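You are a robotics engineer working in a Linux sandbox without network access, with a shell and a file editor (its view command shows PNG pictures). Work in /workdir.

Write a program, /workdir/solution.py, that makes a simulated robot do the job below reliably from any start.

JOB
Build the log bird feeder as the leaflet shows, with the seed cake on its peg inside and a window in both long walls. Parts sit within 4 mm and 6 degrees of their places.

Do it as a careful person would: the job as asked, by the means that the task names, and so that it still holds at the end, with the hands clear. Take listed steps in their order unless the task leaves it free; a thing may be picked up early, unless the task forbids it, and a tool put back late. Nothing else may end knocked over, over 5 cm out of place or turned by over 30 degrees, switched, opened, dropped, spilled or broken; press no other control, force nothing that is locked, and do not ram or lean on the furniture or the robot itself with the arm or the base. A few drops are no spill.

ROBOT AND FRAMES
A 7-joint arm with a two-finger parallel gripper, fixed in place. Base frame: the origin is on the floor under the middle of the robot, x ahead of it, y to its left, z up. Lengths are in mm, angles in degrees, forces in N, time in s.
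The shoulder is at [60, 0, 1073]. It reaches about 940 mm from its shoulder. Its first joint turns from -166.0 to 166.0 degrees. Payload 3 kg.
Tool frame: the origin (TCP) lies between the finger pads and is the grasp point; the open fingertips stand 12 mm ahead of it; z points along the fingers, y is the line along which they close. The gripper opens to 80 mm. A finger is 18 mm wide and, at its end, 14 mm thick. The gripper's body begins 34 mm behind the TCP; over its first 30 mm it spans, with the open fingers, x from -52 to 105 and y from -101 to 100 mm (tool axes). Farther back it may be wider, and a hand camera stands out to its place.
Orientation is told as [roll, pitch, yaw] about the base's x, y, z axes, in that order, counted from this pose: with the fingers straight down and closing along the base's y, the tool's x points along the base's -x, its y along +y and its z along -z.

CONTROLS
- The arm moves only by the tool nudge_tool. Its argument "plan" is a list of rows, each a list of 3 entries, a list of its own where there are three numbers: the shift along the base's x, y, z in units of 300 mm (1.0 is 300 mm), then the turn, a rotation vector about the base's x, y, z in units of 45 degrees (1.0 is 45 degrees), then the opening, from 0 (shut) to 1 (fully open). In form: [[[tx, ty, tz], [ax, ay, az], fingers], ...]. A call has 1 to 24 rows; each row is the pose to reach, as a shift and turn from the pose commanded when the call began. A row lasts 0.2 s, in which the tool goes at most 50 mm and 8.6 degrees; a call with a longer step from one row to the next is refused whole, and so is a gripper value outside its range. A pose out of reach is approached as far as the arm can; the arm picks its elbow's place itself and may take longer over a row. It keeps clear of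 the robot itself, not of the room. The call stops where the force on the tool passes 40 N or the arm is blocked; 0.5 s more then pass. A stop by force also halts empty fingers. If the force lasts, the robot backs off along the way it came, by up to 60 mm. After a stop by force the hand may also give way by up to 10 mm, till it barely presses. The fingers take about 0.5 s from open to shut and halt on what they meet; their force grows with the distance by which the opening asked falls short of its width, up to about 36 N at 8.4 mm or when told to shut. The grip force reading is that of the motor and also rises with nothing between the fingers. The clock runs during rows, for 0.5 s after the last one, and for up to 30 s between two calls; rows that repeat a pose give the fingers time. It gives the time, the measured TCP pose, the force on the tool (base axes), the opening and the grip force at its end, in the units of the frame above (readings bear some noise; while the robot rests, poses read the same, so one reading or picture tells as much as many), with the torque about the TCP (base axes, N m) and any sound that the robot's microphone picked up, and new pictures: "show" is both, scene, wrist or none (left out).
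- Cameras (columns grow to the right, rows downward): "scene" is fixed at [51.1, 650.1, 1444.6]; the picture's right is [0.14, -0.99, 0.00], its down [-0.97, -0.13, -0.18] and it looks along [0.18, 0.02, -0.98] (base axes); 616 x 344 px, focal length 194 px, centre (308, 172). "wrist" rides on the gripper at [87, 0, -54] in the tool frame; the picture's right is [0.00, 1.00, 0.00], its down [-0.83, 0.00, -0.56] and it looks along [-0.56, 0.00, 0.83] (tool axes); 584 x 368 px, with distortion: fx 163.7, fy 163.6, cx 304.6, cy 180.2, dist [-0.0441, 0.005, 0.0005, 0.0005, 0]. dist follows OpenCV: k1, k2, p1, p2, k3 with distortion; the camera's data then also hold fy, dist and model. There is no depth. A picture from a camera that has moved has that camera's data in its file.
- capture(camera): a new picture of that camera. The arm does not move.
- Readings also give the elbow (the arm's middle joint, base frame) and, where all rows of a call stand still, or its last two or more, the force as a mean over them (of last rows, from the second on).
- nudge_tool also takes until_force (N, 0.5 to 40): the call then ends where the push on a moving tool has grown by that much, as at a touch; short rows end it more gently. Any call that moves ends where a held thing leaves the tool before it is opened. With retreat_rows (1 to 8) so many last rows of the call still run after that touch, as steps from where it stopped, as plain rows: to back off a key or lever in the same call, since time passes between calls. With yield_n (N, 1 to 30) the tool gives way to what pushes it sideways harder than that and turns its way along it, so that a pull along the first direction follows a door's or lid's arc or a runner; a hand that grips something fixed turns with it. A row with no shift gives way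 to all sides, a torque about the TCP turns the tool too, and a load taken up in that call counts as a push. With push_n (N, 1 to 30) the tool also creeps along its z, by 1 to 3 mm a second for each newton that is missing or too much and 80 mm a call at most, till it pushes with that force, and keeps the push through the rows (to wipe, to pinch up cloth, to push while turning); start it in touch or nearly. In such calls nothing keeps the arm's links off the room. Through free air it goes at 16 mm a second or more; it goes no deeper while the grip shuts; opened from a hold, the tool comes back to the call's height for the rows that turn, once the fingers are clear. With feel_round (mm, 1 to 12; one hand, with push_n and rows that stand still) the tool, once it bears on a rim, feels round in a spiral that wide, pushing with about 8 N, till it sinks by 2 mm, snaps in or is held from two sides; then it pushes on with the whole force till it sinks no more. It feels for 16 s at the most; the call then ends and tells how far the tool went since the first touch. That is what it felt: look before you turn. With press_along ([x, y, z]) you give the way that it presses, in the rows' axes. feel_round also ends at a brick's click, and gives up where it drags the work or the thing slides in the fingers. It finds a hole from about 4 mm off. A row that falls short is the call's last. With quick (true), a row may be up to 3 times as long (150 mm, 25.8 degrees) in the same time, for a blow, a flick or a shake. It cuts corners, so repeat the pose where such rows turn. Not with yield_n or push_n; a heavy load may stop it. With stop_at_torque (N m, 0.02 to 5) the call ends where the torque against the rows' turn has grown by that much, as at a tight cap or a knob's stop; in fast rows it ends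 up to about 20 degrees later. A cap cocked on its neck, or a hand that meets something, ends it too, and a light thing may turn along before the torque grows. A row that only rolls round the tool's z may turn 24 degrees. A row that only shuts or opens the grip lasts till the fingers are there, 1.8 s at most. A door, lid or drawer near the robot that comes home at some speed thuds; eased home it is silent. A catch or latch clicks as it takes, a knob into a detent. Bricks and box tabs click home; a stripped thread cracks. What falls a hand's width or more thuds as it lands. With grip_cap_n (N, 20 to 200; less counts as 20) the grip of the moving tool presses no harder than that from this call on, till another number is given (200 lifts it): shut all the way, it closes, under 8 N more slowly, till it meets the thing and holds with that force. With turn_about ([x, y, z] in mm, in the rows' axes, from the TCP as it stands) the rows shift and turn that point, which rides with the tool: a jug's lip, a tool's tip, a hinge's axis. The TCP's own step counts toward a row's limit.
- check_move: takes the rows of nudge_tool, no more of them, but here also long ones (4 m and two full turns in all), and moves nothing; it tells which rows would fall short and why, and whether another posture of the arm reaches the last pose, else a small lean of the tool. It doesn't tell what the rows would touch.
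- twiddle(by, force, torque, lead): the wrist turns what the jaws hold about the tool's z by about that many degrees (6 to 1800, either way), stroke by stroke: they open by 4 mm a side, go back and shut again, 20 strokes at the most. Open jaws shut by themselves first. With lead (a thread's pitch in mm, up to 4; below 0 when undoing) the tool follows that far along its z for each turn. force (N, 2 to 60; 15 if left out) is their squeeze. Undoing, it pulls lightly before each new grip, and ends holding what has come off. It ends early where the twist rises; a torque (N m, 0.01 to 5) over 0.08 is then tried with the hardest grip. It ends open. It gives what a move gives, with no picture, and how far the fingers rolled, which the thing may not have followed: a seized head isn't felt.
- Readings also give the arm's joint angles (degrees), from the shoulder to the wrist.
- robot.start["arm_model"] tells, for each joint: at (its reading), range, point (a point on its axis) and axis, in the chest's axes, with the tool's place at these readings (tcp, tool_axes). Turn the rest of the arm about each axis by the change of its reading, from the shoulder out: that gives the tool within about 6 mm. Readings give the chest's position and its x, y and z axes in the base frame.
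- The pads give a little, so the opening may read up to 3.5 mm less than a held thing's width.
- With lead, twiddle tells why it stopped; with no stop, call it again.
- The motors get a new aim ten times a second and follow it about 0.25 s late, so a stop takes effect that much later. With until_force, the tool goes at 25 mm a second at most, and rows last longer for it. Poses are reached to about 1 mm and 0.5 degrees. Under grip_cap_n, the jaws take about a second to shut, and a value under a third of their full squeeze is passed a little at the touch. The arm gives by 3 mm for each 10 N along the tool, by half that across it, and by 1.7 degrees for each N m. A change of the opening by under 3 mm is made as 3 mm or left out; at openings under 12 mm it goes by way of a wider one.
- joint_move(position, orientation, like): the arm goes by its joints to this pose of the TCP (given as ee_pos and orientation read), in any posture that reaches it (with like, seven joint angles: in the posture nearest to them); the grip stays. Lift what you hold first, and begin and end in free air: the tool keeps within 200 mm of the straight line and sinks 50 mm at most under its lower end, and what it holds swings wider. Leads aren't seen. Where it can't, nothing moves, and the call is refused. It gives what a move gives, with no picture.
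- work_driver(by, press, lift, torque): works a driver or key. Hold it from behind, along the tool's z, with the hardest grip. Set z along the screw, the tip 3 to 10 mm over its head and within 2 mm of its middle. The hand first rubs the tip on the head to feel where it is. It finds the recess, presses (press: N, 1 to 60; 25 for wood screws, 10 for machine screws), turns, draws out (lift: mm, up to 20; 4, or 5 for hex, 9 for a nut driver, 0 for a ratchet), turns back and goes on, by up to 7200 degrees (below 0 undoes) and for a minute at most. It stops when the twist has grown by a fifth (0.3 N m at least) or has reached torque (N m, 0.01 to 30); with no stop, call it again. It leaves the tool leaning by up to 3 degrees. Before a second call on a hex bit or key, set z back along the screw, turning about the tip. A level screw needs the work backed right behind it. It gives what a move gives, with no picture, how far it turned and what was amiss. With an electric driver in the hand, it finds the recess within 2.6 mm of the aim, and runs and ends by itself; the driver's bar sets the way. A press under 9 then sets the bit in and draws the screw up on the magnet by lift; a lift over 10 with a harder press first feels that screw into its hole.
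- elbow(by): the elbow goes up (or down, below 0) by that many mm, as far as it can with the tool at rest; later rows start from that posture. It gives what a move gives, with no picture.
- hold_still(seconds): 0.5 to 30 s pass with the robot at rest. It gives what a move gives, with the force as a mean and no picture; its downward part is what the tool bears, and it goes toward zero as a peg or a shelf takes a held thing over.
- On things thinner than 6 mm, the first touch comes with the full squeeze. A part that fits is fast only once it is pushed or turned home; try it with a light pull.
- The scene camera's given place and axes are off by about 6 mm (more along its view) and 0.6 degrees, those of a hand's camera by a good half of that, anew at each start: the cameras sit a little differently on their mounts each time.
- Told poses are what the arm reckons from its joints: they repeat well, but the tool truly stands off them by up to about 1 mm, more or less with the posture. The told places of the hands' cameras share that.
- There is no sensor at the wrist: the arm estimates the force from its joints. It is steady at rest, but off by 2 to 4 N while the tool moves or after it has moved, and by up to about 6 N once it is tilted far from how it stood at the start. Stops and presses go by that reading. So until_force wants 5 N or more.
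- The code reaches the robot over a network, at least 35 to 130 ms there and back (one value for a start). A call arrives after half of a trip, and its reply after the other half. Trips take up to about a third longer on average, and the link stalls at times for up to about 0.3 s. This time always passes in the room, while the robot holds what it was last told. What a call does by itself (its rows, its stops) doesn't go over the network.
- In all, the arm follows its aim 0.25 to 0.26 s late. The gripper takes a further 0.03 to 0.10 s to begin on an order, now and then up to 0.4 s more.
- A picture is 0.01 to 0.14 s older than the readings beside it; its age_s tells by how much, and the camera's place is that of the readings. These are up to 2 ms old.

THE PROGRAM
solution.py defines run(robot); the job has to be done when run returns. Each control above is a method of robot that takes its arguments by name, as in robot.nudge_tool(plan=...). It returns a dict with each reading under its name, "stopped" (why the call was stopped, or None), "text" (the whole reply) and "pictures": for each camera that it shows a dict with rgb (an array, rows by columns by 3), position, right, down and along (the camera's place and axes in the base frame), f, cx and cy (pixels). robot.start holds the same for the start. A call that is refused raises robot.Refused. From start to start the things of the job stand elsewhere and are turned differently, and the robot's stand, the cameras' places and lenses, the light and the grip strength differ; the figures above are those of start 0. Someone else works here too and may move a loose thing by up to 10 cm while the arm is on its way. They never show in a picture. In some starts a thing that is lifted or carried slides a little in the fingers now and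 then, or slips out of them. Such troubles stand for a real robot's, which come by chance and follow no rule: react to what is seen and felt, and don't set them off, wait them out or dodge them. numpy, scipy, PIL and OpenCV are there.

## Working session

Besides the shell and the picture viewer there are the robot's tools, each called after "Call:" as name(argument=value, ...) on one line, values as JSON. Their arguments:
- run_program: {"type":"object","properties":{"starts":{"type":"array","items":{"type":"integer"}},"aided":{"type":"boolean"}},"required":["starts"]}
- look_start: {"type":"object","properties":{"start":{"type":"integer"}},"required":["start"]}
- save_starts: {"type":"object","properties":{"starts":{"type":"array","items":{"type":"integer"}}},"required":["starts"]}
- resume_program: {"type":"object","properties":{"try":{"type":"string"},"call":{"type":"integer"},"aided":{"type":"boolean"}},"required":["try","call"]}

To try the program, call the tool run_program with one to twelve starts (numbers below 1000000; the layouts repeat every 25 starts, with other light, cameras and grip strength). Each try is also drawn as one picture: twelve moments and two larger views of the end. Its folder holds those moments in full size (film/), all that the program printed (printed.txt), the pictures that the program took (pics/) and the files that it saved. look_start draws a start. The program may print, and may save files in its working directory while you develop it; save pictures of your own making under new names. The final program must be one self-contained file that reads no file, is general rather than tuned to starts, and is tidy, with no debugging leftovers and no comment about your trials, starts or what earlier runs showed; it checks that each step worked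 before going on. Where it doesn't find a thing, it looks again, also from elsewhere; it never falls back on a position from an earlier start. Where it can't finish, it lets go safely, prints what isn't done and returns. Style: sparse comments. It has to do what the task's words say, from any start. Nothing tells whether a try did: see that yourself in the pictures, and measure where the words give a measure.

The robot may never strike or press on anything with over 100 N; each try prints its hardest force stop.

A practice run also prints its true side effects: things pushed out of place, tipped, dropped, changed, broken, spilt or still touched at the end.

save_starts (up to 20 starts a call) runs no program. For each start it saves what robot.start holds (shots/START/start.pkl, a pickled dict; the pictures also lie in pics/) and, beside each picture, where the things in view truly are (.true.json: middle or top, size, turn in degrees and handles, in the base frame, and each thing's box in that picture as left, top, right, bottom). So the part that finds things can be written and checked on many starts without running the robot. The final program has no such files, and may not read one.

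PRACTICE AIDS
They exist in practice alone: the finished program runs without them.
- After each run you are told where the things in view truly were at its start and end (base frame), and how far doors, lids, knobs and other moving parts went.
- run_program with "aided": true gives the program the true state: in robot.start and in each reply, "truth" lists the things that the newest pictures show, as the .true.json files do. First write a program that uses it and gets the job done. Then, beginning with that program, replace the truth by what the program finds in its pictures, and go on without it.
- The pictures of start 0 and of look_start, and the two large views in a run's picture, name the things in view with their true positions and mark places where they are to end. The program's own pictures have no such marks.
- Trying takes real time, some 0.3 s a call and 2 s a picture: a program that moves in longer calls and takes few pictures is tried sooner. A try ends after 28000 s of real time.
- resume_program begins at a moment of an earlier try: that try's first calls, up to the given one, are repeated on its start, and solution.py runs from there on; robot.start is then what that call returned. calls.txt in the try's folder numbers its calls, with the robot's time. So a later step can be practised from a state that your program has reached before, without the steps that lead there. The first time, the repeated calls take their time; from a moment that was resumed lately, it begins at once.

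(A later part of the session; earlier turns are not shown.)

```bash
cd /workdir; cat src/c_plan.py
```

```text
# ---------------------------------------------------------------- the leaflet's steps

def roof_slot(side, raised=0):
    """A roof half on its pegs; with its eave raised by some degrees it rests on its upper edge."""
    return turn(Z, side) @ shift(45 + raised / 8, 0, 113.6 + 0.73 * raised) @ turn(Z, -90) @ turn(X, raised - SLOPE) @ shift(0, 14.6, -3.25)


def across(height):
    return [shift(x, 0, height) @ turn(Z, 90) for x in (58, -58)]


def lengthwise(height):
    return [shift(0, y, height) for y in (44, -44)]


# Each step has a kind, its places on the floor and the step that it rests on.
STEPS = [("cake", [shift(0, 0, 15)], None), ("short log", across(16.2), None), ("notch-up log", lengthwise(28.5), 1),
         ("short log", across(40.7), 2), ("notch-down log", lengthwise(53), 3), ("short log", across(65.2), 4),
         ("perch", [shift(0, -88, 15)], None), ("gable", lengthwise(77.5), 5), ("ridge", [shift(0, 0, 106) @ turn(Z, 90)], 7),
         ("roof half", [roof_slot(0), roof_slot(180)], 7)]

# How wide each kind is in the fingers, how far from its middle it rests, and how deep it is lowered into its seat.
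Build = namedtuple("Build", "width span depth")
BUILD = {"cake": Build(49.6, 0, 20), "short log": Build(18, 44, 6), "notch-up log": Build(18, 58, 6), "notch-down log": Build(18, 58, 6),
         "perch": Build(9.6, 40, 12), "gable": Build(18, 58, 6), "ridge": Build(13.6, 44, 21), "roof half": Build(11.3, 44, 22)}
Rest = namedtuple("Rest", "regrasps pose release")
STOCK = Counter(piece(kind) for kind, slots, _ in STEPS for _ in slots)

# The peg or post by which a part is turned up from its side: where and at what angle it is pinched, and its width.
PIVOTS = {"gable": ((46.5, 7, 54.6), 70, 6), "perch": ((40, 10, 10.2), 65, 15.8)}


@functools.cache
def rests(kind):
    """The ways that a part can lie: the regrasps to get it upright, its pose, and a pose from which it settles into that."""
    ways = [(0, 0, 0, 0)]
    if piece(kind) in ("short log", "window log", "ridge"):
        rolls = (90, -90, 180) if kind == "ridge" else (90, -90, 180, 45, -45, 135, -135)
        ways += [(1, 0, 90, 0), (1, 0, -90, 0)] + [(2, roll, 0, 0) for roll in rolls]
    elif kind in PIVOTS:
        ways += [(0, 0, 0, 15), (0, 0, 0, -15), (1, 90, 0, 0), (1, -90, 0, 0)]
    return [Rest(regrasps, resting(kind, roll, pitch), resting(kind, roll + lean, pitch)) for regrasps, roll, pitch, lean in ways]


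def best_rest(kind, tool, opening):
    """The way nearest to upright in which the part can be put down from this hold; long parts are stood on end on the way."""
    for rest in rests(kind):
        if (rest.release @ tool)[2, 2] < -UPRIGHT:
            lowest = apply(rest.release @ tool, hand_points(opening))[:, 2].min()
            if lowest > -3:
                return rest._replace(release=moved(rest.release, max(1 - lowest, 0) * Z))
    return Rest(3, None, None)


def variants(kind):
    """The ways to bring a part into its slot, as poses in the slot's frame with their costs."""
    if kind == "roof half":
        return [(inv(roof_slot(0)) @ roof_slot(0, raised), raised / 2) for raised in (0, 6, 12)]
    return [(turn(Z, angle), 0) for angle in range(0, 360, 15 if kind == "cake" else 180)]


# ---------------------------------------------------------------- planning

SHOULDER = np.array([60, 0, 1073])
UPPER_ARM, FOREARM = 326.6, 392.8
DOWN = turn(Y, 180)
FINGER = Shape((0, finger_solids(0)[:2])).skin
BODY = Shape((0, [box((-32, 32), (-102, 102), (-100, -34)) + [plane((d * 12, 0, 10), (d * 22, 0, -34)) for d in (1, -1)],
                  box((-53, 0), (-40, 40), (-100, -46)), box((0, 80), (-16, 16), (-100, -46)),
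                  box((68, 116), (-18, 18), (-95, -42))]), spacing=6).skin
WRIST = Shape((0, [cone(0, 0, (-260, -100), 60, sides=8)]), spacing=30).skin
SET_ASIDE = 15.0
UPRIGHT = 0.55  # the least downward share of the fingers' direction
Grasp = namedtuple("Grasp", "cost part tool roll width opening slide", defaults=[None] * 5)


@functools.lru_cache(64)
def hand_points(opening):
    finger = FINGER + opening / 2 * Y
    return np.vstack([BODY[BODY[:, 2] > -90], WRIST, finger, finger * (1, -1, 1)]).astype(np.float32)


def twist(poses):
    """The hand's yaw against the line from the shoulder, in the range that the wrist turns through."""
    return wrap(heading(-poses[..., :2, 0].T) - heading((poses[..., :3, 3] - SHOULDER).T) - 45) + 45


def strain(poses):
    """How awkward each tool pose is for the arm; infinite where it is out of reach."""
    axis = poses[:, :3, 2]
    back = SHOULDER - (poses[:, :3, 3] - 207 * axis)
    along, outward = (back * axis).sum(1), -back[:, :2] / norm(back[:, :2])[:, None]
    stretch, wrung = np.hypot(along, norm(back - along[:, None] * axis) - 88), abs(twist(poses) - 45)
    forearm = 77.8 - np.degrees(np.arctan2(back[:, 2], norm(back[:, :2]) - 88)) - corner(FOREARM, stretch, UPPER_ARM)
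    folded = np.degrees(np.arctan2((axis[:, :2] * outward).sum(1), -axis[:, 2])) - forearm
    cost = np.maximum(abs(stretch - 460) - 220, 0) / 10 + np.maximum(wrung - 100, 0) / 25 + np.maximum(folded, 0) / 4
    return np.where((stretch > 190) & (stretch < 710) & (wrung < 157) & (axis[:, 2] < -UPRIGHT), cost, np.inf)


class Relief:
    """The heights of everything on the table around a spot."""

    def __init__(self, clouds, table, centre, extent=300, cell=1.0):
        self.low, self.cell, self.widened = np.float32(centre[:2] - extent), cell, {}
        self.heights = np.full((int(2 * extent / cell),) * 2, table, np.float32)
        points = np.vstack(clouds)
        points = points[(abs(points[:, :2] - centre[:2]) < extent - cell).all(1)]
        np.maximum.at(self.heights, self.index(points), np.float32(points[:, 2]))

    def index(self, points):
        cells = np.clip((points[..., :2] - self.low) / self.cell, 0, len(self.heights) - 1).astype(np.int32)
        return cells[..., 0], cells[..., 1]

    def room(self, poses, points, margin):
        """How far the points, carried by each pose, stay above the things widened by the margin."""
        if margin not in self.widened:
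            x, y = np.meshgrid(*[np.arange(-(margin // self.cell), margin // self.cell + 1) * self.cell] * 2)
            self.widened[margin] = cv2.dilate(self.heights, np.uint8(np.hypot(x, y) <= margin))
        poses = np.float32(poses)
        world = np.float32(points) @ poses[:, :3, :3].transpose(0, 2, 1) + poses[:, None, :3, 3]
        return (world[..., 2] - self.widened[margin][self.index(world)]).min(1)

    def crowding(self, poses, opening, least=1.5):
        """A cost for how near the hand comes to things; infinite where it would touch."""
        cost, points = strain(poses), hand_points(opening)
        for margin, price in ((least, np.inf), (3, 3), (6, 1)):
            open_ = np.nonzero(np.isfinite(cost))[0]
            cost[open_[self.room(poses[open_], points, margin) < margin - 0.1]] += price
        return cost


def pinches(kind, rest):
    """Tool poses from above, across the part as it lies, with their costs and the part's width there."""
    shape, pad = SHAPES[kind], np.array(list(itertools.product(np.linspace(-7.5, 7.5, 6), [0], np.linspace(-4.5, 10.5, 6))))
    top, steps = apply(rest, shape.corners)[:, 2].max(), (shape.high[0] - 5) // 9
    for pitch in (0, 10, -10, 20, -20, 30, -30, 45, -45):
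        lowest = 12 * np.cos(np.radians(pitch)) + 9 * np.sin(np.radians(abs(pitch))) + 1.6
        for x, z in [(0, 17)] if kind == "cake" else itertools.product(np.arange(-steps, steps + 1) * 9, np.arange(lowest, top + 9, 3)):
            pose = inv(rest) @ shift(x, 0, z) @ turn(Y, pitch) @ DOWN
            skin = apply(inv(pose), shape.skin)
            between = skin[(abs(skin[:, 0]) < 9) & (abs(skin[:, 2] - 3) < 9), 1]
            if len(between) and np.ptp(between) < 60:
                pose, width = pose @ shift(y=(between.min() + between.max()) / 2), round(np.ptp(between), 1)
                touching = (shape.distance(apply(pose, [pad + side * (width / 2 - 1) * Y for side in (1, -1)])) < 0).mean()
                if touching > 0.24:
                    cost = 4 * (1 - touching) + 25 * max(0.38 - touching, 0) + (x / 35) ** 2 + (pitch / 14) ** 2
                    spins = [spin for spin, _ in variants(kind)] if kind == "cake" else [pose @ turn(Z, flip) @ inv(pose) for flip in (0, 180)]
                    yield from ((cost, spin @ pose, width) for spin in spins)
    if kind in PIVOTS and abs(rest[2, 1]) > 0.9:
        ((x, y, z), angle, width), side = PIVOTS[kind], np.sign(rest[2, 1])
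        yield from ((5, shift(d * x, side * y, z) @ turn(Z, 90 * side) @ turn(Y, angle) @ DOWN, width) for d in (1, -1))


@functools.cache
def grips(kind):
    """Costs, tool poses in the part's frame, rolls against its faces, widths, openings, and the put-downs before it can be built in."""
    options = []
    for rest in [way.pose for way in rests(kind) if way.pose[2, 0] ** 2 < 0.5 and np.allclose(way.pose, way.release)]:
        itself = Relief([apply(rest, SHAPES[kind].skin)], 0, np.zeros(3), 250)
        for cost, pose, width in pinches(kind, rest):
            steady = pose[2, 2] < -0.93 and abs(pose[0, 3]) <= 0.66 * BUILD[kind].span + 0.1 and abs(width - BUILD[kind].width) < 1
            detours = 0 if steady else 1 + best_rest(kind, pose, round(width + 4)).regrasps
            cost += max(10 - itself.room(rest @ pose[None], BODY, 2)[0], 0) / 2
            for roll in (0, 8, -8, 15, -15, 22, -22) if rest[2, 2] > 0.9 else [0]:
                tool, opening = pose @ turn(X, roll), round(width + 6 + 0.6 * abs(roll))
                if detours < 4 and itself.room(rest @ tool[None], hand_points(opening), 0)[0] > 0.3:
                    options.append((cost + abs(roll) / 2, tool, roll, width, opening, max(detours, abs(roll) > 15)))
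    return [np.array(column) for column in zip(*sorted(options, key=lambda o: o[0] + SET_ASIDE * o[5] ** 2))]


@functools.cache
def pushing_hands():
    """Poses of the shut hand, upright and tilted, with the fingertips just over the origin or over a board lying there."""
    hands = [turn(Z, towards) @ turn(Y, tilt) @ turn(Z, yaw) @ DOWN
             for tilt in (0, 20, 40) for towards in range(0, 360, 30 if tilt else 360) for yaw in range(0, 360, 30)]
    tips = np.array(list(itertools.product((-9, 9), (-14.5, 14.5), [12])))
    return np.array([moved(hand, (lift - apply(hand, tips)[:, 2].min()) * Z - 12 * hand[:3, 2] * (1, 1, 0)) for hand in hands for lift in (2, 9)])


def pushed(part, spot, slide):
    """Roughly how a lying part moves when a spot of it is pushed along."""
    gyration, lever = 0.55 * part.shape.high[0], np.cross(spot - part.middle, slide)[2] / norm(slide)
    step = slide / (1 + (lever / gyration) ** 2)
    return shift(*part.middle + step) @ turn(Z, np.degrees(norm(step) * lever / gyration ** 2)) @ shift(*-part.middle)


class Scene:
    """What is known of the table: the house so far (its floor first), the loose parts and what else is in the way."""

    def __init__(self, table, floor, fixtures, ground):
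        self.table, self.house, self.fixtures, self.ground = table, [floor], fixtures, ground
        self.loose, self.failed = [], []

    @property
    def floor(self):
        return self.house[0]

    def relief(self, parts, centre, **size):
        return Relief([p.skin for p in parts + self.fixtures] + [self.ground.clutter], self.table, centre, **size)

    def others(self, part):
        return [p for p in self.house + self.loose if p is not part]

    def planned(self, first, last):
        return [Part(kind, self.floor.pose @ slot) for kind, slots, _ in STEPS[first:last] for slot in slots]

    def open_slots(self, step):
        return [slot for slot in STEPS[step][1] if not any(p.step == step and norm(p.slot[:3, 3] - slot[:3, 3]) < 1 for p in self.house)]

    def doubt(self, poses):
        """A cost for tool poses like those that the hand has failed at."""
        return sum(6.0 * (norm(poses[:, :3, 3] - pose[:3, 3]) < 20) * ((poses[:, :3, :3] * pose[:3, :3]).sum((1, 2)) > 2.992)
                   for pose in self.failed)

    def seat_costs(self, site, kind, slots, tools):
        """The cost of building with each grasp, by slot and variant."""
        cost = lambda poses: site.crowding(poses, BUILD[kind].width + 3, 1) + self.doubt(poses)
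        return np.array([[price + cost(self.floor.pose @ slot @ variant @ tools) for variant, price in variants(kind)] for slot in slots])

    def grasp(self, part, obstacles, slots=()):
        """The best grasp of the part; it costs dearly if the part has to be put down on its way into a slot."""
        costs, poses, rolls, widths, openings, detours = grips(part.kind)
        around, itself = self.relief(obstacles, part.middle), Relief([part.skin], self.table, part.middle, 200)
        site = self.relief(obstacles, self.floor.middle) if slots else None
        costs = costs + SET_ASIDE * detours ** 2 + 1e3 * np.isinf(strain(part.pose @ poses)) + self.doubt(part.pose @ poses)
        order = np.argsort(costs, kind="stable")
        best = Grasp(np.inf, part)
        for chunk in np.array_split(order, len(order) // 60 + 1):
            if costs[chunk[0]] >= min(best.cost, 1e3):
                break
            for opening, roll in set(zip(openings[chunk], rolls[chunk])):
                chosen = chunk[(openings[chunk] == opening) & (rolls[chunk] == roll)]
                chosen = chosen[itself.room(part.pose @ poses[chosen], hand_points(opening), 0) > 0]
                total = costs[chosen] + around.crowding(part.pose @ poses[chosen], opening)
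                if site:
                    fit_for = np.nonzero((detours[chosen] == 0) & (total < best.cost))[0]
                    holds = poses[chosen[fit_for]] @ turn(X, -roll)
                    total[fit_for] += self.seat_costs(site, part.kind, slots, holds).min((0, 1)).clip(max=SET_ASIDE)
                if len(total) and total.min() < best.cost:
                    best = Grasp(total.min(), part, poses[chosen[total.argmin()]], roll, widths[chosen[total.argmin()]], opening)
        for wider in (8, 8) if best.tool is not None else ():
            if min(relief.room(part.pose @ best.tool[None], hand_points(best.opening + wider), 3)[0] for relief in (around, itself)) > 1:
                best = best._replace(opening=best.opening + wider)
        return best

    def seat_for(self, part, held, slots):
        """The slot and the variant that suit this hold; None if there is no such."""
        tool = inv(held)
        if abs(tool[0, 3]) > 0.66 * BUILD[part.kind].span + 8 or tool[2, 2] > -0.88 or abs(tool[2, 1]) > 0.1:
            return None
        costs = self.seat_costs(self.relief(self.others(part), self.floor.middle), part.kind, slots, tool[None])[..., 0]
        slot, variant = np.unravel_index(costs.argmin(), costs.shape)
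        return (slots[slot], variants(part.kind)[variant][0]) if costs.min() < SET_ASIDE else None

    def next_grasp(self, part, slots=(), avoid=()):
        """A grasp of the part or, if it is hemmed in, of a loose part that has to go first."""
        direct = self.grasp(part, self.others(part), slots)
        if direct.tool is not None or len(avoid) > 1:
            return direct
        neighbours = [p for p in part.near(self.loose) if p not in avoid]
        groups = [[p] for p in neighbours] + [list(pair) for pair in itertools.combinations(neighbours, 2)]
        if np.isfinite(self.grasp(part, self.house).cost):
            for group in sorted(groups, key=lambda g: sum(norm(p.middle - part.middle) for p in g))[:12]:
                if np.isfinite(self.grasp(part, [p for p in self.others(part) if p not in group]).cost):
                    first = self.next_grasp(group[0], (), avoid + (part,))
                    if first.tool is not None:
                        return first._replace(cost=first.cost + 2 * SET_ASIDE)
        return direct

    def push(self, part):
        """Where to set the shut fingers beside a part that can't be grasped, and the slide that takes it to where it can."""
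        others, best, half = self.others(part), Grasp(np.inf, part), part.shape.high[0]
        around, itself = self.relief(others, part.middle), Relief([part.skin], self.table, part.middle, 200)
        centre = shift(*part.middle[:2], self.table) @ turn(Z, heading(part.pose[:, 0]))
        lying = centre @ resting(part.kind) if part.propped else part.pose
        for angle, x in [(0, 0), (180, 0), *itertools.product((90, -90, 60, 120, -60, -120), half * np.array([0, 0.5, -0.5, 0.85, -0.85]))]:
            way, hands = (centre @ turn(Z, angle))[:3, 0], centre @ shift(x) @ pushing_hands()
            poses = np.array([shift(*-back * way) @ hands for back in range(int(half) + 30, -20, -4)])
            first_touch = np.argmin([itself.room(row, hand_points(0)[::4], 3) > 0 for row in poses], axis=0)
            starts = poses[first_touch - 1, np.arange(len(hands))][first_touch > 0]
            starts = starts[itself.room(starts, hand_points(0), 2) > 0]
            costs = around.crowding(starts, 0) + self.doubt(starts) + 20 * (1 + starts[:, 2, 2]) + abs(x) / 20 + 4 * (angle % 90 > 0)
            starts, costs = starts[np.argsort(costs)[:40]], np.sort(costs)[:40]
            for length in range(30, 61 if x else 181, 30):
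                motion = pushed(part, apply(centre, x * X), length * way)
                costs = np.maximum(costs, around.crowding(shift(*length * way) @ starts, 0))
                if (costs.min(initial=np.inf) >= best.cost or around.room(motion[None], part.skin[::20] + 3 * Z, 0)[0] < 0
                        or not self.ground.holds(apply(motion, part.middle + 20 * np.array([X, -X, Y, -Y])))):
                    break
                total = costs.min() + length / 15 + self.grasp(Part(part.kind, motion @ lying), others).cost
                if total < best.cost:
                    best = Grasp(total, part, inv(part.pose) @ starts[costs.argmin()], opening=0, slide=length * way)
        return best

    def endangered(self, step, spared):
        """A loose part that the hand could hardly get at once this step is built."""
        coming = self.planned(step, step + 1)
        for part in self.floor.near(self.loose, 60):
            if part is not spared:
                later = [p for p in part.near(self.loose) if turn_of(p.kind, step) >= turn_of(part.kind, step) and p is not spared]
                if self.grasp(part, self.house + coming + later).cost > self.grasp(part, self.house + later).cost + 8:
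                    return part
        return None

    def free_spot(self, part, held, opening, step):
        """A Rest on the bare mat, as upright as the hold allows, where the part can be picked up well when its turn comes."""
        centre, rest = self.floor.middle, best_rest(part.kind, inv(held), opening)
        if rest.pose is None:
            return None
        now = self.relief(self.others(part), centre, extent=800, cell=4.0)
        later = self.relief(self.others(part) + self.planned(step, turn_of(part.kind, step, last=True) + 1), centre, extent=800, cell=4.0)
        points = self.ground.mosaic.points[::2, ::2][self.ground.mat[::2, ::2]]
        points = points[abs(norm(points[:, :2] - SHOULDER[:2]) - 560) < 200]
        places = np.tile([turn(Z, yaw) for yaw in range(0, 360, 15)], (len(points), 1, 1))
        places[:, :3, 3] = np.repeat(points, 24, axis=0)
        tool, hand = rest.release @ inv(held), part.pose @ inv(held)
        costs = norm(places[:, :2, 3] - part.pose[:2, 3]) / 60 + abs(twist(places @ tool) - twist(hand)) / 90
        costs += strain(places @ tool) + self.doubt(places @ tool) + np.maximum(300 - norm(places[:, :2, 3] - centre[:2]), 0) / 30
        outline = apply(rest.pose, part.shape.skin[::len(part.shape.skin) // 60]) * (1, 1, 0) + Z
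        _, tools, _, _, openings, detours = grips(part.kind)
        tools = rest.pose @ tools
        usual = np.nonzero((detours <= rest.regrasps) & (tools[:, 2, 2] < -UPRIGHT))[0]
        itself = Relief([apply(rest.pose, part.shape.skin)], 0, np.zeros(3), 250)
        usual = list(itertools.islice((k for k in usual if itself.room(tools[None, k], hand_points(openings[k]), 0)[0] > 0.3), 4))
        for margin in (32, 24, 12):
            for chunk in np.array_split(places[np.argsort(costs)[:np.isfinite(costs).sum()]], 200):
                chunk = chunk[self.ground.holds(outline @ chunk[:, :3, :3].transpose(0, 2, 1) + chunk[:, None, :3, 3])]
                chunk = chunk[later.room(chunk, outline, margin) > 0]
                chunk = chunk[now.room(chunk @ tool, hand_points(opening + 4), 8) > 0]
                easy = [(strain(chunk @ tools[k]) < 2) & (later.room(chunk @ tools[k], hand_points(openings[k] + 4), 12) > 0) for k in usual]
                for place in chunk[np.any(easy, axis=0)]:
                    return rest._replace(pose=place @ rest.pose, release=place @ rest.release)
        return None


def turn_of(kind, step, last=False):
    """The next step, or the last, that takes a part of this kind."""
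    return ([k for k in range(step, len(STEPS)) if STEPS[k][0] == kind] or [step])[-last]
```

```bash
cd /workdir; cat src/b_vision.py
```

```text
# ---------------------------------------------------------------- pictures

CAMERA = np.array([86.6, 0, -53.7])
PADS = np.array([(4.4, 45.5, 1.6), (4.4, -45.5, 1.6)])
TONES = np.array([[0.267, 0.267, 0.267], [1, 0, -1], [1, -1, 0]], np.float32)


def finger_solids(width, pad=0.0):
    solids = []
    for d in (1, -1):
        inner = width / 2 - pad
        outer = width / 2 + pad
        solids.append(box((-9 - pad, 9 + pad), (d * inner, d * (outer + 14.5)), (-6.5 - pad, 12 + pad)))
        solids.append(box((-10 - pad, 10 + pad), (d * (inner + 4), d * (outer + 26.5)), (-36, -5))
                      + [plane((0, d * 18, 11), (0, d * (outer + 15.5), -6))])
    return solids


class Blocker(Shape):
    """A shape that only ever stands in the way."""

    def __init__(self, solids, low, high):
        self.solids, self.low, self.high = [np.array(s, float) for s in solids], np.array(low), np.array(high)


class View:
    """A picture of the hand camera; `mount` holds the shared correction of the camera's place."""

    def __init__(self, picture, tool, width, mount):
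        self.lens, self.mount = {k: v for k, v in picture.items() if k != "rgb"}, mount
        axes = np.array([picture[k] for k in ("right", "down", "along")]).T
        self.told = shift(*picture["position"])
        self.told[:3, :3] = Rotation.from_matrix(axes).as_matrix()
        self.tool = moved(tool, self.told[:3, 3] - apply(tool, CAMERA))
        self.image = cv2.GaussianBlur(picture["rgb"].astype(np.int16) * 64, (0, 0), 0.6)
        self.hand = Blocker(finger_solids(width, 1.5) + [box((-24, 24), (-110, 110), (-100, -33))],
                            (-25, -110, -100), (25, 110, 15))

    @property
    def pose(self):
        return self.told @ self.mount

    @property
    def eye(self):
        return self.pose[:3, 3]

    def project(self, points):
        p = self.lens
        local = apply(inv(self.pose), points)
        depth = np.maximum(local[..., 2], 1e-3)
        x, y = np.clip(local[..., 0] / depth, -3, 3), np.clip(local[..., 1] / depth, -3, 3)
        k1, k2, p1, p2, k3 = p.get("dist", np.zeros(5))
        r2 = x * x + y * y
        scale = 1 + r2 * (k1 + r2 * (k2 + r2 * k3))
        return np.stack([(x * scale + 2 * p1 * x * y + p2 * (r2 + 2 * x * x)) * p["f"] + p["cx"],
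                         (y * scale + p1 * (r2 + 2 * y * y) + 2 * p2 * x * y) * p.get("fy", p["f"]) + p["cy"]], -1)

    def framed(self, pixels, border=5):
        rows, columns = self.image.shape[:2]
        x, y = pixels[..., 0], pixels[..., 1]
        return (x > border) & (y > border) & (x < columns - 1 - border) & (y < rows - 1 - border)

    def sees(self, points, bodies=()):
        """Which points lie in the picture, hidden neither by the hand nor by the bodies."""
        seen = np.nonzero(self.framed(self.project(points)))[0]
        for shape, pose in [(self.hand, self.tool)] + [(b.shape, b.pose) for b in bodies]:
            back = inv(pose)
            seen = seen[~shape.hides(apply(back, points[seen]), apply(back, self.eye))]
        return seen

    def colours(self, pixels, how=cv2.INTER_LINEAR):
        return cv2.remap(self.image, pixels.astype(np.float32), None, how) / np.float32(64)

    def overlook(self, points):
        """The colours at a grid of points, and how steeply they are seen; 0 where they aren't."""
        pixels, rays = self.project(points), self.eye - points
        fingertips = self.project(apply(self.tool, (11, 0, 14)))[1] - 4
        steepness = rays[..., 2] / np.sqrt(np.einsum("...a,...a", rays, rays))
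        return self.colours(pixels), np.float32(steepness * (self.framed(pixels, 2) & (pixels[..., 1] < fingertips)))

    def edge_strength(self, pixels, normals, reach):
        """The picture's gradient across each edge point, in half pixels out to `reach`."""
        steps = np.arange(-np.ceil(reach) - 1, np.ceil(reach) + 1.1, 0.5)
        line = pixels[:, None] + steps[:, None] * normals[:, None]
        side = 0.8 * normals[:, None, ::-1] * (1, -1)
        profile = sum(self.colours(line + d * side, cv2.INTER_CUBIC) for d in (1, -1)) @ TONES.T / 2
        return steps[1:-1], norm(profile[:, 2:] - profile[:, :-2])

    def find_edges(self, pixels, normals, reach):
        steps, strength = self.edge_strength(pixels, normals, reach)
        inner = strength[:, 1:-1]
        peaks = np.where((inner >= strength[:, :-2]) & (inner > strength[:, 2:]), inner, 0)
        best = (np.sqrt(peaks) * np.exp(-(steps[1:-1] / reach) ** 2)).argmax(1)
        rows = np.arange(len(best))
        a, b, c = (strength[rows, best + k] for k in range(3))
        return steps[best + 1] + 0.5 * np.clip(0.5 * (a - c) / np.minimum(a - 2 * b + c, -1e-6), -1, 1), peaks[rows, best]


class Part:
    def __init__(self, kind, pose):
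        self.kind, self.pose, self.score = kind, pose, 0.0
        self.step = self.slot = None
        self.propped = self.doubtful = False

    @property
    def shape(self):
        return SHAPES[self.kind]

    @property
    def middle(self):
        return apply(self.pose, self.shape.middle)

    @property
    def skin(self):
        return apply(self.pose, self.shape.skin)

    def near(self, others, margin=60):
        return [o for o in others if o is not self and norm(o.middle - self.middle) < o.shape.radius + self.shape.radius + margin]


def visible_edges(part, view, others):
    shape = part.shape
    towards = apply(inv(part.pose), view.eye) - shape.points
    outline = ((shape.left * towards).sum(1) > 0) != ((shape.right * towards).sum(1) > 0)
    chosen = np.nonzero(outline | ~shape.rounded)[0]
    return chosen[view.sees(apply(part.pose, shape.points[chosen]), [part] + part.near(others))]


def edge_geometry(part, view, chosen):
    """Edge points, their pixels and normals in the picture, and pixels moved per mm along each base axis."""
    points = apply(part.pose, part.shape.points[chosen])
    pixels = view.project(points)
    rates = (view.project(points[:, None] + 0.05 * np.eye(3)) - pixels[:, None]) / 0.05
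    along = np.einsum("na,nab->nb", part.shape.along[chosen] @ part.pose[:3, :3].T, rates)
    normals = along[:, ::-1] * (-1, 1) / (norm(along)[:, None] + 1e-9)
    return points, pixels, normals, np.einsum("nab,nb->na", rates, normals)


def edge_terms(part, view, chosen, reach):
    points, pixels, normals, rates = edge_geometry(part, view, chosen)
    error, strength = view.find_edges(pixels, normals, reach)
    weight = np.minimum(strength / 14, 1) ** 2 * np.maximum(1 - (error / reach) ** 2, 0) ** 2 / (1 + (error / (0.35 * reach)) ** 2)
    return points, rates, error, weight


def twist_rates(points, rates, centre):
    return np.hstack([rates, np.radians(np.cross(points - centre, rates))])


FLAT, PROPPED = np.array([20, 20, 1e-3, 1e-3, 1e-3, 20]), np.array([20, 20, 4, 4, 4, 20])


def fit(parts, views, others=(), reaches=(4, 3, 2, 1.5), slack=FLAT, axes=np.eye(3)):
    """Moves the parts as one onto their edges in the pictures; `slack` is their freedom along and about `axes`."""
    basis = np.kron(np.eye(2), axes)
    stiffness = basis @ np.diag(1 / np.asarray(slack, float) ** 2) @ basis.T
    total = np.zeros(6)
    for i, reach in enumerate(reaches):
        if i == 0 or reach >= 3 and len(parts) == 1 or i == len(reaches) - 2:
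            seen = [(part, view, visible_edges(part, view, [*parts, *others])) for part in parts for view in views]
        lhs, rhs, middle = stiffness.copy(), -stiffness @ total, parts[0].middle
        for part, view, chosen in seen:
            if len(chosen):
                points, rates, error, weight = edge_terms(part, view, chosen, reach)
                jacobian = twist_rates(points, rates, middle)
                lhs += jacobian.T @ (jacobian * weight[:, None])
                rhs += jacobian.T @ (weight * error)
        step = np.linalg.solve(lhs, rhs)
        total += step
        for part in parts:
            part.pose = shift(*middle + step[:3]) @ turn(step[3:]) @ shift(*-middle) @ part.pose


def locate_camera(views):
    """A first guess of the camera's place on its mount, from where the dark pads of the open fingers show."""
    view, spots = views[0], []
    pads, brightest = apply(view.tool, PADS), np.max([v.image[..., 1] for v in views], axis=0)
    for x, y in view.project(pads).astype(int):
        window = brightest[y - 40:y + 40, x - 50:x + 50]
        _, _, stats, centres = cv2.connectedComponentsWithStats(np.uint8(window < 0.7 * window.min() + 0.3 * np.median(window)))
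        spots.append(centres[1 + stats[1:, cv2.CC_STAT_AREA].argmax()] + (x - 50, y - 40))

    def misfit(place):
        view.mount[:3, 3] = place
        return (view.project(pads) - spots).ravel()

    misfit(least_squares(misfit, np.zeros(3)).x)


def calibrate(parts, views, table, reaches, stiffness=0.3):
    """Fits the camera's mount, the table's height and the parts lying on it together; returns that height."""
    mount, place = views[0].mount, shift(*views[0].mount[:3, 3])
    prior = np.repeat([stiffness, 20 + 10 * stiffness], 3)
    for i, reach in enumerate(reaches):
        if i % 2 == 0:
            seen = [(k, view, visible_edges(part, view, parts)) for k, part in enumerate(parts) for view in views
                    if norm(part.middle - view.eye) < 2.2 * (view.eye[2] - table)]
        size = 7 + 3 * len(parts)
        lhs, rhs = np.eye(size) * 0.01, np.zeros(size)
        lhs[:6, :6] += np.diag(prior)
        rhs[:6] -= prior * np.concatenate(gap(place, mount))
        for k, view, chosen in seen:
            if len(chosen):
                points, rates, error, weight = edge_terms(parts[k], view, chosen, reach)
                camera = -twist_rates(points, rates, view.eye) @ np.kron(np.eye(2), view.pose[:3, :3])
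                jacobian = np.hstack([camera, twist_rates(points, rates, parts[k].middle)[:, [2, 0, 1, 5]]])
                index = np.r_[:7, 7 + 3 * k:10 + 3 * k]
                lhs[np.ix_(index, index)] += jacobian.T @ (jacobian * weight[:, None])
                rhs[index] += jacobian.T @ (weight * error)
        step = np.linalg.solve(lhs, rhs)
        mount[:] = mount @ shift(*step[:3]) @ turn(step[3:6])
        table += step[6]
        for part, (dx, dy, yaw) in zip(parts, step[7:].reshape(-1, 3)):
            middle = part.middle
            part.pose = shift(*middle + (dx, dy, step[6])) @ turn(Z, yaw) @ shift(*-middle) @ part.pose
    return table


# ---------------------------------------------------------------- finding parts

# Hue and its tolerance, then the ranges of saturation and of brightness, all relative to the table's mat.
HUES = {PALE: (57, 9, (0.33, 1.2), (-0.5, 1)), BOARD: (56, 9, (0.36, 1.2), (-0.6, 0.6)), RUST: (42, 9, (0.42, 1.6), (-1.6, 0.35)),
        DARK: (42, 20, (0.15, 0.5), (-1.5, -0.1)), SEED: (66, 10, (0.22, 0.8), (-0.3, 1)), RED: (4, 18, (0.5, 3), (-2.5, 0)),
        GREEN: (130, 35, (0.25, 2), (-2, 0.2)), MAT: (0, 1e4, (-1, 0.03), (-1, 1)), PAPER: (50, 25, (0.14, 0.3), (0, 1))}
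CELL = 3.0
SHADE = 0.8
HOUSE, FOUND, SURE = 0.2, 0.3, 0.55  # the least evidence for the house, for a part, and for a part beyond doubt


def tint(rgb, mat):
    logs = np.log(np.maximum(rgb, 4) / mat).astype(np.float32)
    red, blue = logs[..., 0] - logs[..., 1], logs[..., 2] - logs[..., 1]
    return np.degrees(np.arctan2(-blue, red)), np.hypot(red, blue), logs[..., 1]


def likeness(tints, hue, shade=0.0):
    angle, saturation, brightness = tints
    centre, spread, (dull, vivid), (dim, bright) = HUES[hue]
    outside = (np.maximum(np.maximum(dull - saturation, saturation - vivid), 0) / 0.07) ** 2
    outside += (np.maximum(np.maximum(dim - shade - brightness, brightness - bright), 0) / 0.2) ** 2
    return np.exp(-outside - (wrap(angle - centre) / spread) ** 4 / 2)


def resting(kind, roll=0, pitch=0):
    """The part's pose when it lies at the origin, rolled about its length or stood on end."""
    pose = turn(Y, pitch) @ turn(X, roll)
    corners = apply(pose, SHAPES[kind].corners)
    middle = apply(pose, SHAPES[kind].middle)
    return shift(-middle[0], -middle[1], -corners[:, 2].min()) @ pose


def grid(low, high, height, cell):
    x, y = np.meshgrid(*(np.arange(a, b, cell) for a, b in zip(low, high)))
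    return np.dstack([x, y, np.full(x.shape, height)])


class Mosaic:
    """The table from above, put together from the views that look at each spot most steeply."""

    def __init__(self, views, low, high, height, cell=CELL):
        self.low, self.cell, self.points = np.array(low, float), cell, grid(low, high, height, cell)
        self.rgb, self.steepness = np.zeros(self.points.shape, np.float32), np.zeros(self.points.shape[:2], np.float32)
        total = self.steepness + np.float32(1e-20)
        for view in views:
            rows, columns = self.cells(view.eye + np.outer((-1.7, 1.7), X + Y) * (view.eye[2] - height))
            window = np.s_[rows[0]:rows[1] + 1, columns[0]:columns[1] + 1]
            rgb, steepness = view.overlook(self.points[window])
            weight = steepness ** 14
            self.rgb[window] += rgb * weight[..., None]
            total[window] += weight
            self.steepness[window] = np.maximum(self.steepness[window], steepness)
        self.rgb /= total[..., None]

    def covered(self, parts, margin):
        """The cells within `margin` of the parts' outlines."""
        mask = np.zeros(self.rgb.shape[:2], np.uint8)
        for part in parts:
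            corners = (apply(part.pose, part.shape.corners)[:, :2] - self.low) / self.cell
            cv2.fillConvexPoly(mask, cv2.convexHull(np.round(corners * 16).astype(np.int32)), 1, shift=4)
        return cv2.distanceTransform(1 - mask, cv2.DIST_L2, 5) <= margin / self.cell

    def cells(self, points):
        index = np.round((np.asarray(points)[..., :2] - self.low) / self.cell).astype(int)
        return np.clip(index[..., 1], 0, len(self.rgb) - 1), np.clip(index[..., 0], 0, self.rgb.shape[1] - 1)


def footprint_kernels(shape, pose):
    """For each colour of the part's top, a kernel that rewards it inside and punishes it around."""
    half = int(shape.radius / CELL) + 5
    top = np.full((2 * half + 1,) * 2, -1)
    spots = apply(pose, shape.spots)
    upward = np.nonzero(shape.normals @ pose[2, :3] > 0.3)[0]
    for k in upward[np.argsort(spots[upward, 2])]:
        column, row = np.round(spots[k, :2] / CELL).astype(int) + half
        top[row - 1:row + 2, column - 1:column + 2] = shape.hues[k]
    outline = cv2.convexHull(np.round((apply(pose, shape.corners)[:, :2] / CELL + half) * 16).astype(np.int32))
    body = cv2.fillConvexPoly(np.zeros(top.shape, np.uint8), outline, 1, shift=4)
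    ring = (cv2.dilate(body, np.ones((7, 7))) - cv2.dilate(body, np.ones((3, 3)))).astype(np.float32)
    ring[:, ~body.any(0)] *= body.sum(1).max() / body.sum(0).max() / 2 + 0.5
    kernels = {hue: ((top == hue) & (body > 0)).astype(np.float32) for hue in set(top[body > 0]) - {-1}}
    kernels = {hue: k for hue, k in kernels.items() if k.sum() > 0.08 * body.sum()}
< truncated lines 304-325 >
...., 1]) < apart[1])] = -1


def edge_share(parts, views, others):
    """The share of the parts' edges that the pictures show, with most weight on the least supported direction."""
    found, expected = np.zeros((3, 3)), np.eye(3) * 1e-3
    for part, view in itertools.product(parts, views):
        chosen = visible_edges(part, view, [*parts, *others])
        if len(chosen) >= 10:
            points, pixels, normals, rates = edge_geometry(part, view, chosen)
            error, strength = view.find_edges(pixels, normals, 2)
            jacobian = twist_rates(points, rates, parts[0].middle)[:, [0, 1, 5 if parts[0].kind != "cake" else 2]] / np.median(norm(rates))
            expected += jacobian.T @ jacobian
            found += jacobian.T @ (jacobian * (np.clip(strength / 4 - 0.5, 0, 1) * np.exp(-(error / 0.9) ** 2))[:, None])
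    shares = np.linalg.eigvals(np.linalg.solve(expected, found)).real
    return float(shares.min() + shares.mean()) / 2


def visible_faces(part, view, others):
    """Points on the faces that the picture should show, and their colours."""
    spots, normals = apply(part.pose, part.shape.spots), part.shape.normals @ part.pose[:3, :3].T
    facing = np.nonzero((normals * (view.eye - spots)).sum(1) > 0.4 * norm(view.eye - spots))[0]
    facing = facing[view.sees(spots[facing], [part] + part.near(others))]
    return spots[facing], part.shape.hues[facing]


def colour_share(parts, views, others, mat):
    """The share of the parts' faces that show their colours."""
    matches = [[0]]
    for part, view in itertools.product(parts, views):
        spots, hues = visible_faces(part, view, [*parts, *others])
        if len(spots):
            tints = tint(view.colours(view.project(spots)[None])[0], mat)
            matches += [likeness(tints, hue, SHADE)[hues == hue] for hue in set(hues)]
    return float(np.concatenate(matches).mean())


def evidence(parts, views, others, mat):
    return edge_share(parts, views, others) * colour_share(parts, views, others, mat)


def nearest_views(views, point, count):
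    views = [v for v in views if len(v.sees(point + 20 * np.array([X, -X, Y, -Y]))) > 2]
    return sorted(views, key=lambda v: norm(v.eye - point))[:count]


def overlap(a, b):
    return bool(a.near([b], 0)) and (b.shape.distance(apply(inv(b.pose) @ a.pose, a.shape.spots)) < 1.5).mean() > 0.08


def settle(part, views, others, mat, coarse=4):
    """Fits a loose part to the nearest views and scores it."""
    close = nearest_views(views, part.middle, 3)
    scale = max([1] + [300 / norm(v.eye - part.middle) for v in close])
    slack = (PROPPED if part.propped or abs(part.pose[2, 0]) > 0.9 else FLAT) * (1, 1, 1, 1, 1, 1e-4 if part.kind == "cake" else 1)
    fit([part], close, others, (coarse * scale, 0.75 * coarse * scale, 3, 2, 1.5), slack)
    part.score = evidence([part], close, others, mat)
    return part


def prop(part, others, table):
    """Lifts a part that lies on the table onto the others in its way, to the line that bears its middle highest."""
    xs = np.linspace(-1, 1, 20) * part.shape.high[0]
    points = (np.vstack([p.skin for p in others]) - (*part.middle[:2], table)) @ turn(Z, heading(part.pose[:, 0]))[:3, :3]
    points = points[abs(points[:, 1]) < 7]
    tops = np.array([points[abs(points[:, 0] - x) < 4.5, 2].max(initial=0) for x in xs])
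    slopes = (tops[10:] - tops[:10, None]) / (xs[10:] - xs[:10, None])
    heights = tops[10:] - slopes * xs[10:]
    tilt = np.degrees(np.arctan(slopes.flat[heights.argmax()]))
    part.pose, part.propped = moved(part.pose, heights.max() * Z, tilt * np.cross(part.pose[:3, 0], Z)), True
    return part


def guesses(family, spot, yaw, table):
    for kind, roll in family:
        for flip in (0, 180) if kind in ("floor", "roof half") or roll % 180 else (0,):
            yield Part(kind, shift(spot[0], spot[1], table) @ turn(Z, yaw + flip) @ resting(kind, roll))


def freedom(part, views, others, table, mat):
    """The share of the ground just round the part that shows no unknown wood."""
    outline = np.vstack([part.skin[::25] * (1, 1, 0) + (dx, dy, table) for dx in (-10, 10) for dy in (-10, 10)])
    pixels = [(view, view.project(outline[view.sees(outline, [part] + part.near(others))])) for view in nearest_views(views, part.middle, 3)]
    return np.concatenate([[1]] + [warmth(view.colours(seen[None])[0], mat) < 0.42 for view, seen in pixels if len(seen)]).mean()


def tell_window(part, views, others, mat):
    """Settles on which side a window log is cut out, by what shows through it; it stays doubtful if the views don't tell."""
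    wood = {}
    for kind, z in (("notch-up log", 21.5), ("notch-down log", 2.5)):
        gap_points, shares = np.array(list(itertools.product(np.linspace(-22, 22, 9), (-4, 0, 4), [z]))), [[0.5] * 6]
        for view in nearest_views(views, part.middle, 8):
            eye = apply(inv(part.pose), view.eye)
            beyond = gap_points + 40 * (gap_points - eye) / norm(gap_points - eye)[:, None]
            clear = apply(part.pose, gap_points[~np.any([SHAPES[kind].hides(beyond + d * Y, eye) for d in (1.5, -1.5)], axis=0)])
            pixels = view.project(clear[view.sees(clear, part.near(others))])
            shares += [likeness(tint(view.colours(pixels[None])[0], mat), RUST, SHADE)] if len(pixels) else []
        wood[kind] = np.concatenate(shares).mean()
    part.doubtful = np.ptp(list(wood.values())) < 0.35
    part.kind = part.kind if part.doubtful else min(wood, key=wood.get)


def identify(part, family, views, others, table, mat):
    """The member of the family that fits best about where this part lies."""
    tried = []
    for nudge in ((0, 0), (0, 7), (0, -7), (10, 0), (-10, 0), (0, 13), (0, -13)):
        yaw = heading(part.pose[:, 0])
        for guess in guesses(family, part.middle + turn(Z, yaw)[:3, :2] @ nudge, yaw, table):
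            tried.append(settle(prop(guess, others, table) if part.propped else guess, views, others, mat))
        best = max(tried, key=lambda p: p.score)
        if best.score > SURE:
            break
        part = best if best.score > FOUND else part
    if best.score < SURE:
        best.score *= min(freedom(best, views, others, table, mat) / 0.9, 1) ** 4
    if piece(best.kind) == "window log":
        tell_window(best, views, others, mat)
    return best


def distinct(parts, known):
    """The best of the parts first, without those that stand in another's place."""
    kept = []
    for part in sorted(parts, key=lambda p: -p.score):
        if not any(overlap(part, p) or overlap(p, part) for p in [*kept, *known]):
            kept.append(part)
    return kept


def candidates(kind, roll, count, views, low, high, table, mat, known, lift=0):
    """Spots and headings where the colours of a part show, if it lies this high over the table."""
    shape, rest = SHAPES[kind], resting(kind, roll)
    extent = np.ptp(apply(rest, shape.corners), axis=0)
    mosaic = Mosaic(views, low, high, table + lift + (10 if kind == "roof half" else min(0.7 * extent[2], 24)))
    kernels, tints, unclaimed = footprint_kernels(shape, rest), tint(mosaic.rgb, mat), ~mosaic.covered(known, 3)
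    maps = {hue: likeness(tints, hue) * np.maximum(unclaimed, 0.5 * (lift > 0)) for hue in kernels}
    yaws = [0] if kind == "cake" else np.arange(0, 360 if kind in ("floor", "roof half") or roll % 180 else 180, 4)
    return best_matches(mosaic, maps, kernels, yaws, count, extent * (0.5, 0.8, 0))


def detect(family, count, views, low, high, table, mat, known=(), least=0.2, lifts=(0,)):
    """Finds up to `count` parts on the table or, with lifts, on the known ones; a family lists look-alikes as (kind, roll)."""
    found = []
    for (kind, roll), lift in itertools.product(family, lifts):
        for spot, yaw in candidates(kind, roll, 2 * count + 2, views, low, high, table, mat, known, lift) if roll % 90 == 0 else ():
            found += [settle(prop(p, known, table) if lift else p, views, known, mat) for p in guesses([(kind, roll)], spot, yaw, table)]
    chosen = distinct([p for p in found if p.score > least / 5], known)[:count + 4]
    for k, part in enumerate(chosen):
        others = [p for p in chosen if p is not part and p.score > FOUND / 2] + list(known)
        chosen[k] = identify(part, family, views, others, table, mat)
    return distinct([p for p in chosen if p.score > least], known)[:count]


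def fit_house(house, moves, views, others, mat):
    """The evidence for the house and its parts as fitted, from the best of the moves."""
    trials = [[Part(p.kind, move @ p.pose) for p in house] for move in moves]
    for trial in trials:
        fit(trial, views, trial[0].near(others), (6, 4, 2.5, 1.5), (3, 3, 0.3, 1e-3, 1e-3, 2))
    return max(((evidence(trial, views, others, mat), trial) for trial in trials), key=lambda pair: pair[0])


def house_moves(house, view, others, mat, count):
    """Shifts and turns on the table that bring the house's colours to where the picture shows them, the best first."""
    centre, floor, options = house[0].middle, house[0].shape, []
    tints = tint(view.image / np.float32(64), mat)
    maps = np.array([cv2.GaussianBlur(likeness(tints, hue, SHADE), (0, 0), 2) for hue in range(len(HUES))])
    offsets = grid((-132, -132), (133, 133), 0, 6).reshape(-1, 3)
    rim = np.array([(x, y, 0) for x, y in itertools.product(*np.linspace(floor.low - 9, floor.high + 9, 16).T[:2])])
    rim = rim[floor.distance(rim) > 8]
    for yaw in range(-60, 61, 5):
        spin = shift(*centre) @ turn(Z, yaw) @ shift(*-centre)
        turned = [Part(p.kind, spin @ p.pose) for p in house]
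        spots, hues = map(np.concatenate, zip(*(visible_faces(p, view, turned + others) for p in turned)))
        around = apply(turned[0].pose, rim)
        around, every = around[view.sees(around, turned + others)], len(spots) // 150 + 1
        spots, hues = np.vstack([spots[::every], around]), np.concatenate([hues[::every], np.full(len(around), MAT)])
        pixels = view.project(spots + offsets[:, None])
        x, y = np.moveaxis(np.int32(pixels * view.framed(pixels)[..., None]), -1, 0)
        scores = maps[hues, y, x].mean(1)
        options.append((scores.max(), shift(*offsets[scores.argmax()]) @ spin))
    return [move for _, move in sorted(options, key=lambda option: -option[0])[:count]]


def find_leaflet(views, low, high, table, mat, facing):
    """The leaflet, in a list; it stands like a tent and is found by its lower edge on the mat."""
    mosaic = Mosaic(views, low, high, table + 5)
    maps = {hue: likeness(tint(mosaic.rgb, mat), hue) for hue in (PAPER, MAT)}
    x, y = np.meshgrid(*[np.arange(-80, 81) * CELL] * 2)
    sheet = (abs(x) < 210) & (y > 0) & (y < 40)
    around = (abs(x) < 235) & (y > -20) & (y < 40) & ~sheet
    sheet, around = np.float32(sheet / sheet.sum()), np.float32(around / around.sum())
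    kernels = {PAPER: sheet - around, MAT: around - sheet}
    for spot, yaw in best_matches(mosaic, maps, kernels, facing - 90 + np.arange(-60, 61, 2), 1, (0, 0), 0.8):
        leaflet = Part("leaflet", shift(*spot, table) @ turn(Z, yaw))
        fit([leaflet], sorted(views, key=lambda v: norm(v.eye - leaflet.pose[:3, 3]))[:5], reaches=(6, 4, 3, 2))
        return [leaflet]
    return []


class Ground:
    """The extent of the mat, and points that outline unknown things on it."""

    def __init__(self, views, low, high, table, mat, known):
        self.mosaic = Mosaic(views, low, high, table, 6.0)
        claimed = np.any([self.mosaic.covered([p], np.clip(0.6 * p.shape.high[2], 12, 30)) for p in known], axis=0)
        bare = (likeness(tint(self.mosaic.rgb, mat), MAT) > 0.5) & (self.mosaic.steepness > 0.6)
        _, labels = cv2.connectedComponents(cv2.erode(np.uint8(bare), np.ones((3, 3))))
        beside = labels[self.mosaic.covered(known[:1], 60) & (labels > 0)]
        outline = cv2.convexHull(cv2.findNonZero(np.uint8(labels == np.bincount(beside, minlength=2).argmax())))
        self.mat = cv2.fillConvexPoly(np.zeros_like(labels, np.uint8), outline, 1) > 0
        heights, misfits = np.r_[8:80:8, 80:280:20], []
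        solid = unknown = self.mat & ~claimed
        for height in heights:
            rgb, steepness = map(np.array, zip(*(view.overlook(np.resize(self.mosaic.points[solid] + height * Z, (solid.sum() // 500 + 1, 500, 3)))
                                                 for view in views)))
            rgb, seen = rgb.reshape(len(views), -1, 3)[:, :solid.sum()], steepness.reshape(len(views), -1)[:, :solid.sum()] > 0.45
            colours, spread, filled = np.log(rgb + 10), np.full(solid.shape, 0.4), solid.copy()
            colours -= (colours * seen[..., None]).sum(0) / (seen.sum(0)[..., None] + 1e-6)
            spread[solid] = np.minimum(((norm(colours) * seen).sum(0) + 0.05) / np.maximum(seen.sum(0) - 1, 0.1), 0.4)
            filled[solid] = ~((likeness(tint(rgb, mat), MAT) > 0.5) & seen).any(0)
            solid, unknown = filled, filled if height == heights[0] else unknown
            misfits.append(np.where(solid, cv2.blur(spread * unknown, (7, 7)), np.inf))
        tops = cv2.dilate(np.float32(heights[np.argmin(misfits, axis=0)] * unknown), np.ones((3, 3)))
        self.clutter = self.mosaic.points[unknown] + np.outer(tops[unknown] + 8, Z)

    def explain(self, part):
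        """Forgets the unknown things that were this part."""
        points = apply(inv(part.pose), self.clutter * (1, 1, 0) + part.middle * Z)
        self.clutter = self.clutter[part.shape.distance(points) > 24]

    def holds(self, points):
        return self.mat[self.mosaic.cells(points)].all(-1)


def warmth(rgb, mat):
    red, _, blue = np.moveaxis(rgb / mat, -1, 0)
    return (red - blue) / (red + 0.16)


def table_height(views, low, high, mat):
    """The height at which the views agree best on the wooden things."""
    def agreement(height):
        rgb, steepness = map(np.array, zip(*(view.overlook(grid(low, high, height, 8.0)) for view in views)))
        seen = steepness > 0.6
        warm = np.clip(warmth(rgb, mat) - 0.23, 0, 0.2) * seen
        pairs = warm.sum(0) ** 2 - (warm ** 2).sum(0)
        return pairs.sum() / (((warm ** 2).sum(0) * (seen.sum(0) - 1)).sum() + 1e-6)

    rough = max(np.arange(560, views[0].eye[2] - 150, 20), key=agreement)
    return max(rough + np.arange(-16, 17, 2), key=agreement) - 10


def find_table(views, low, high):
    """The table's height and the colour of its grey mat; the hand's white body shows the light's colour."""
    grey = np.median([view.image[-8:, 250:350] for view in views], axis=(0, 1, 2)) / 64 * (0.68, 0.73, 0.76)
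    table = table_height(views, low, high, grey)
    mosaic = Mosaic(views, low, high, table, 6.0)
    around = cv2.blur(np.float32(warmth(mosaic.rgb, grey) > 0.33), (20, 20)) > 0.15
    plain = np.vstack([mosaic.rgb[around & (tint(mosaic.rgb, grey)[1] < 0.1) & (mosaic.steepness > 0.6)], grey])
    return table, np.median(plain[plain[:, 1] >= np.percentile(plain[:, 1], 35)], axis=0)
```

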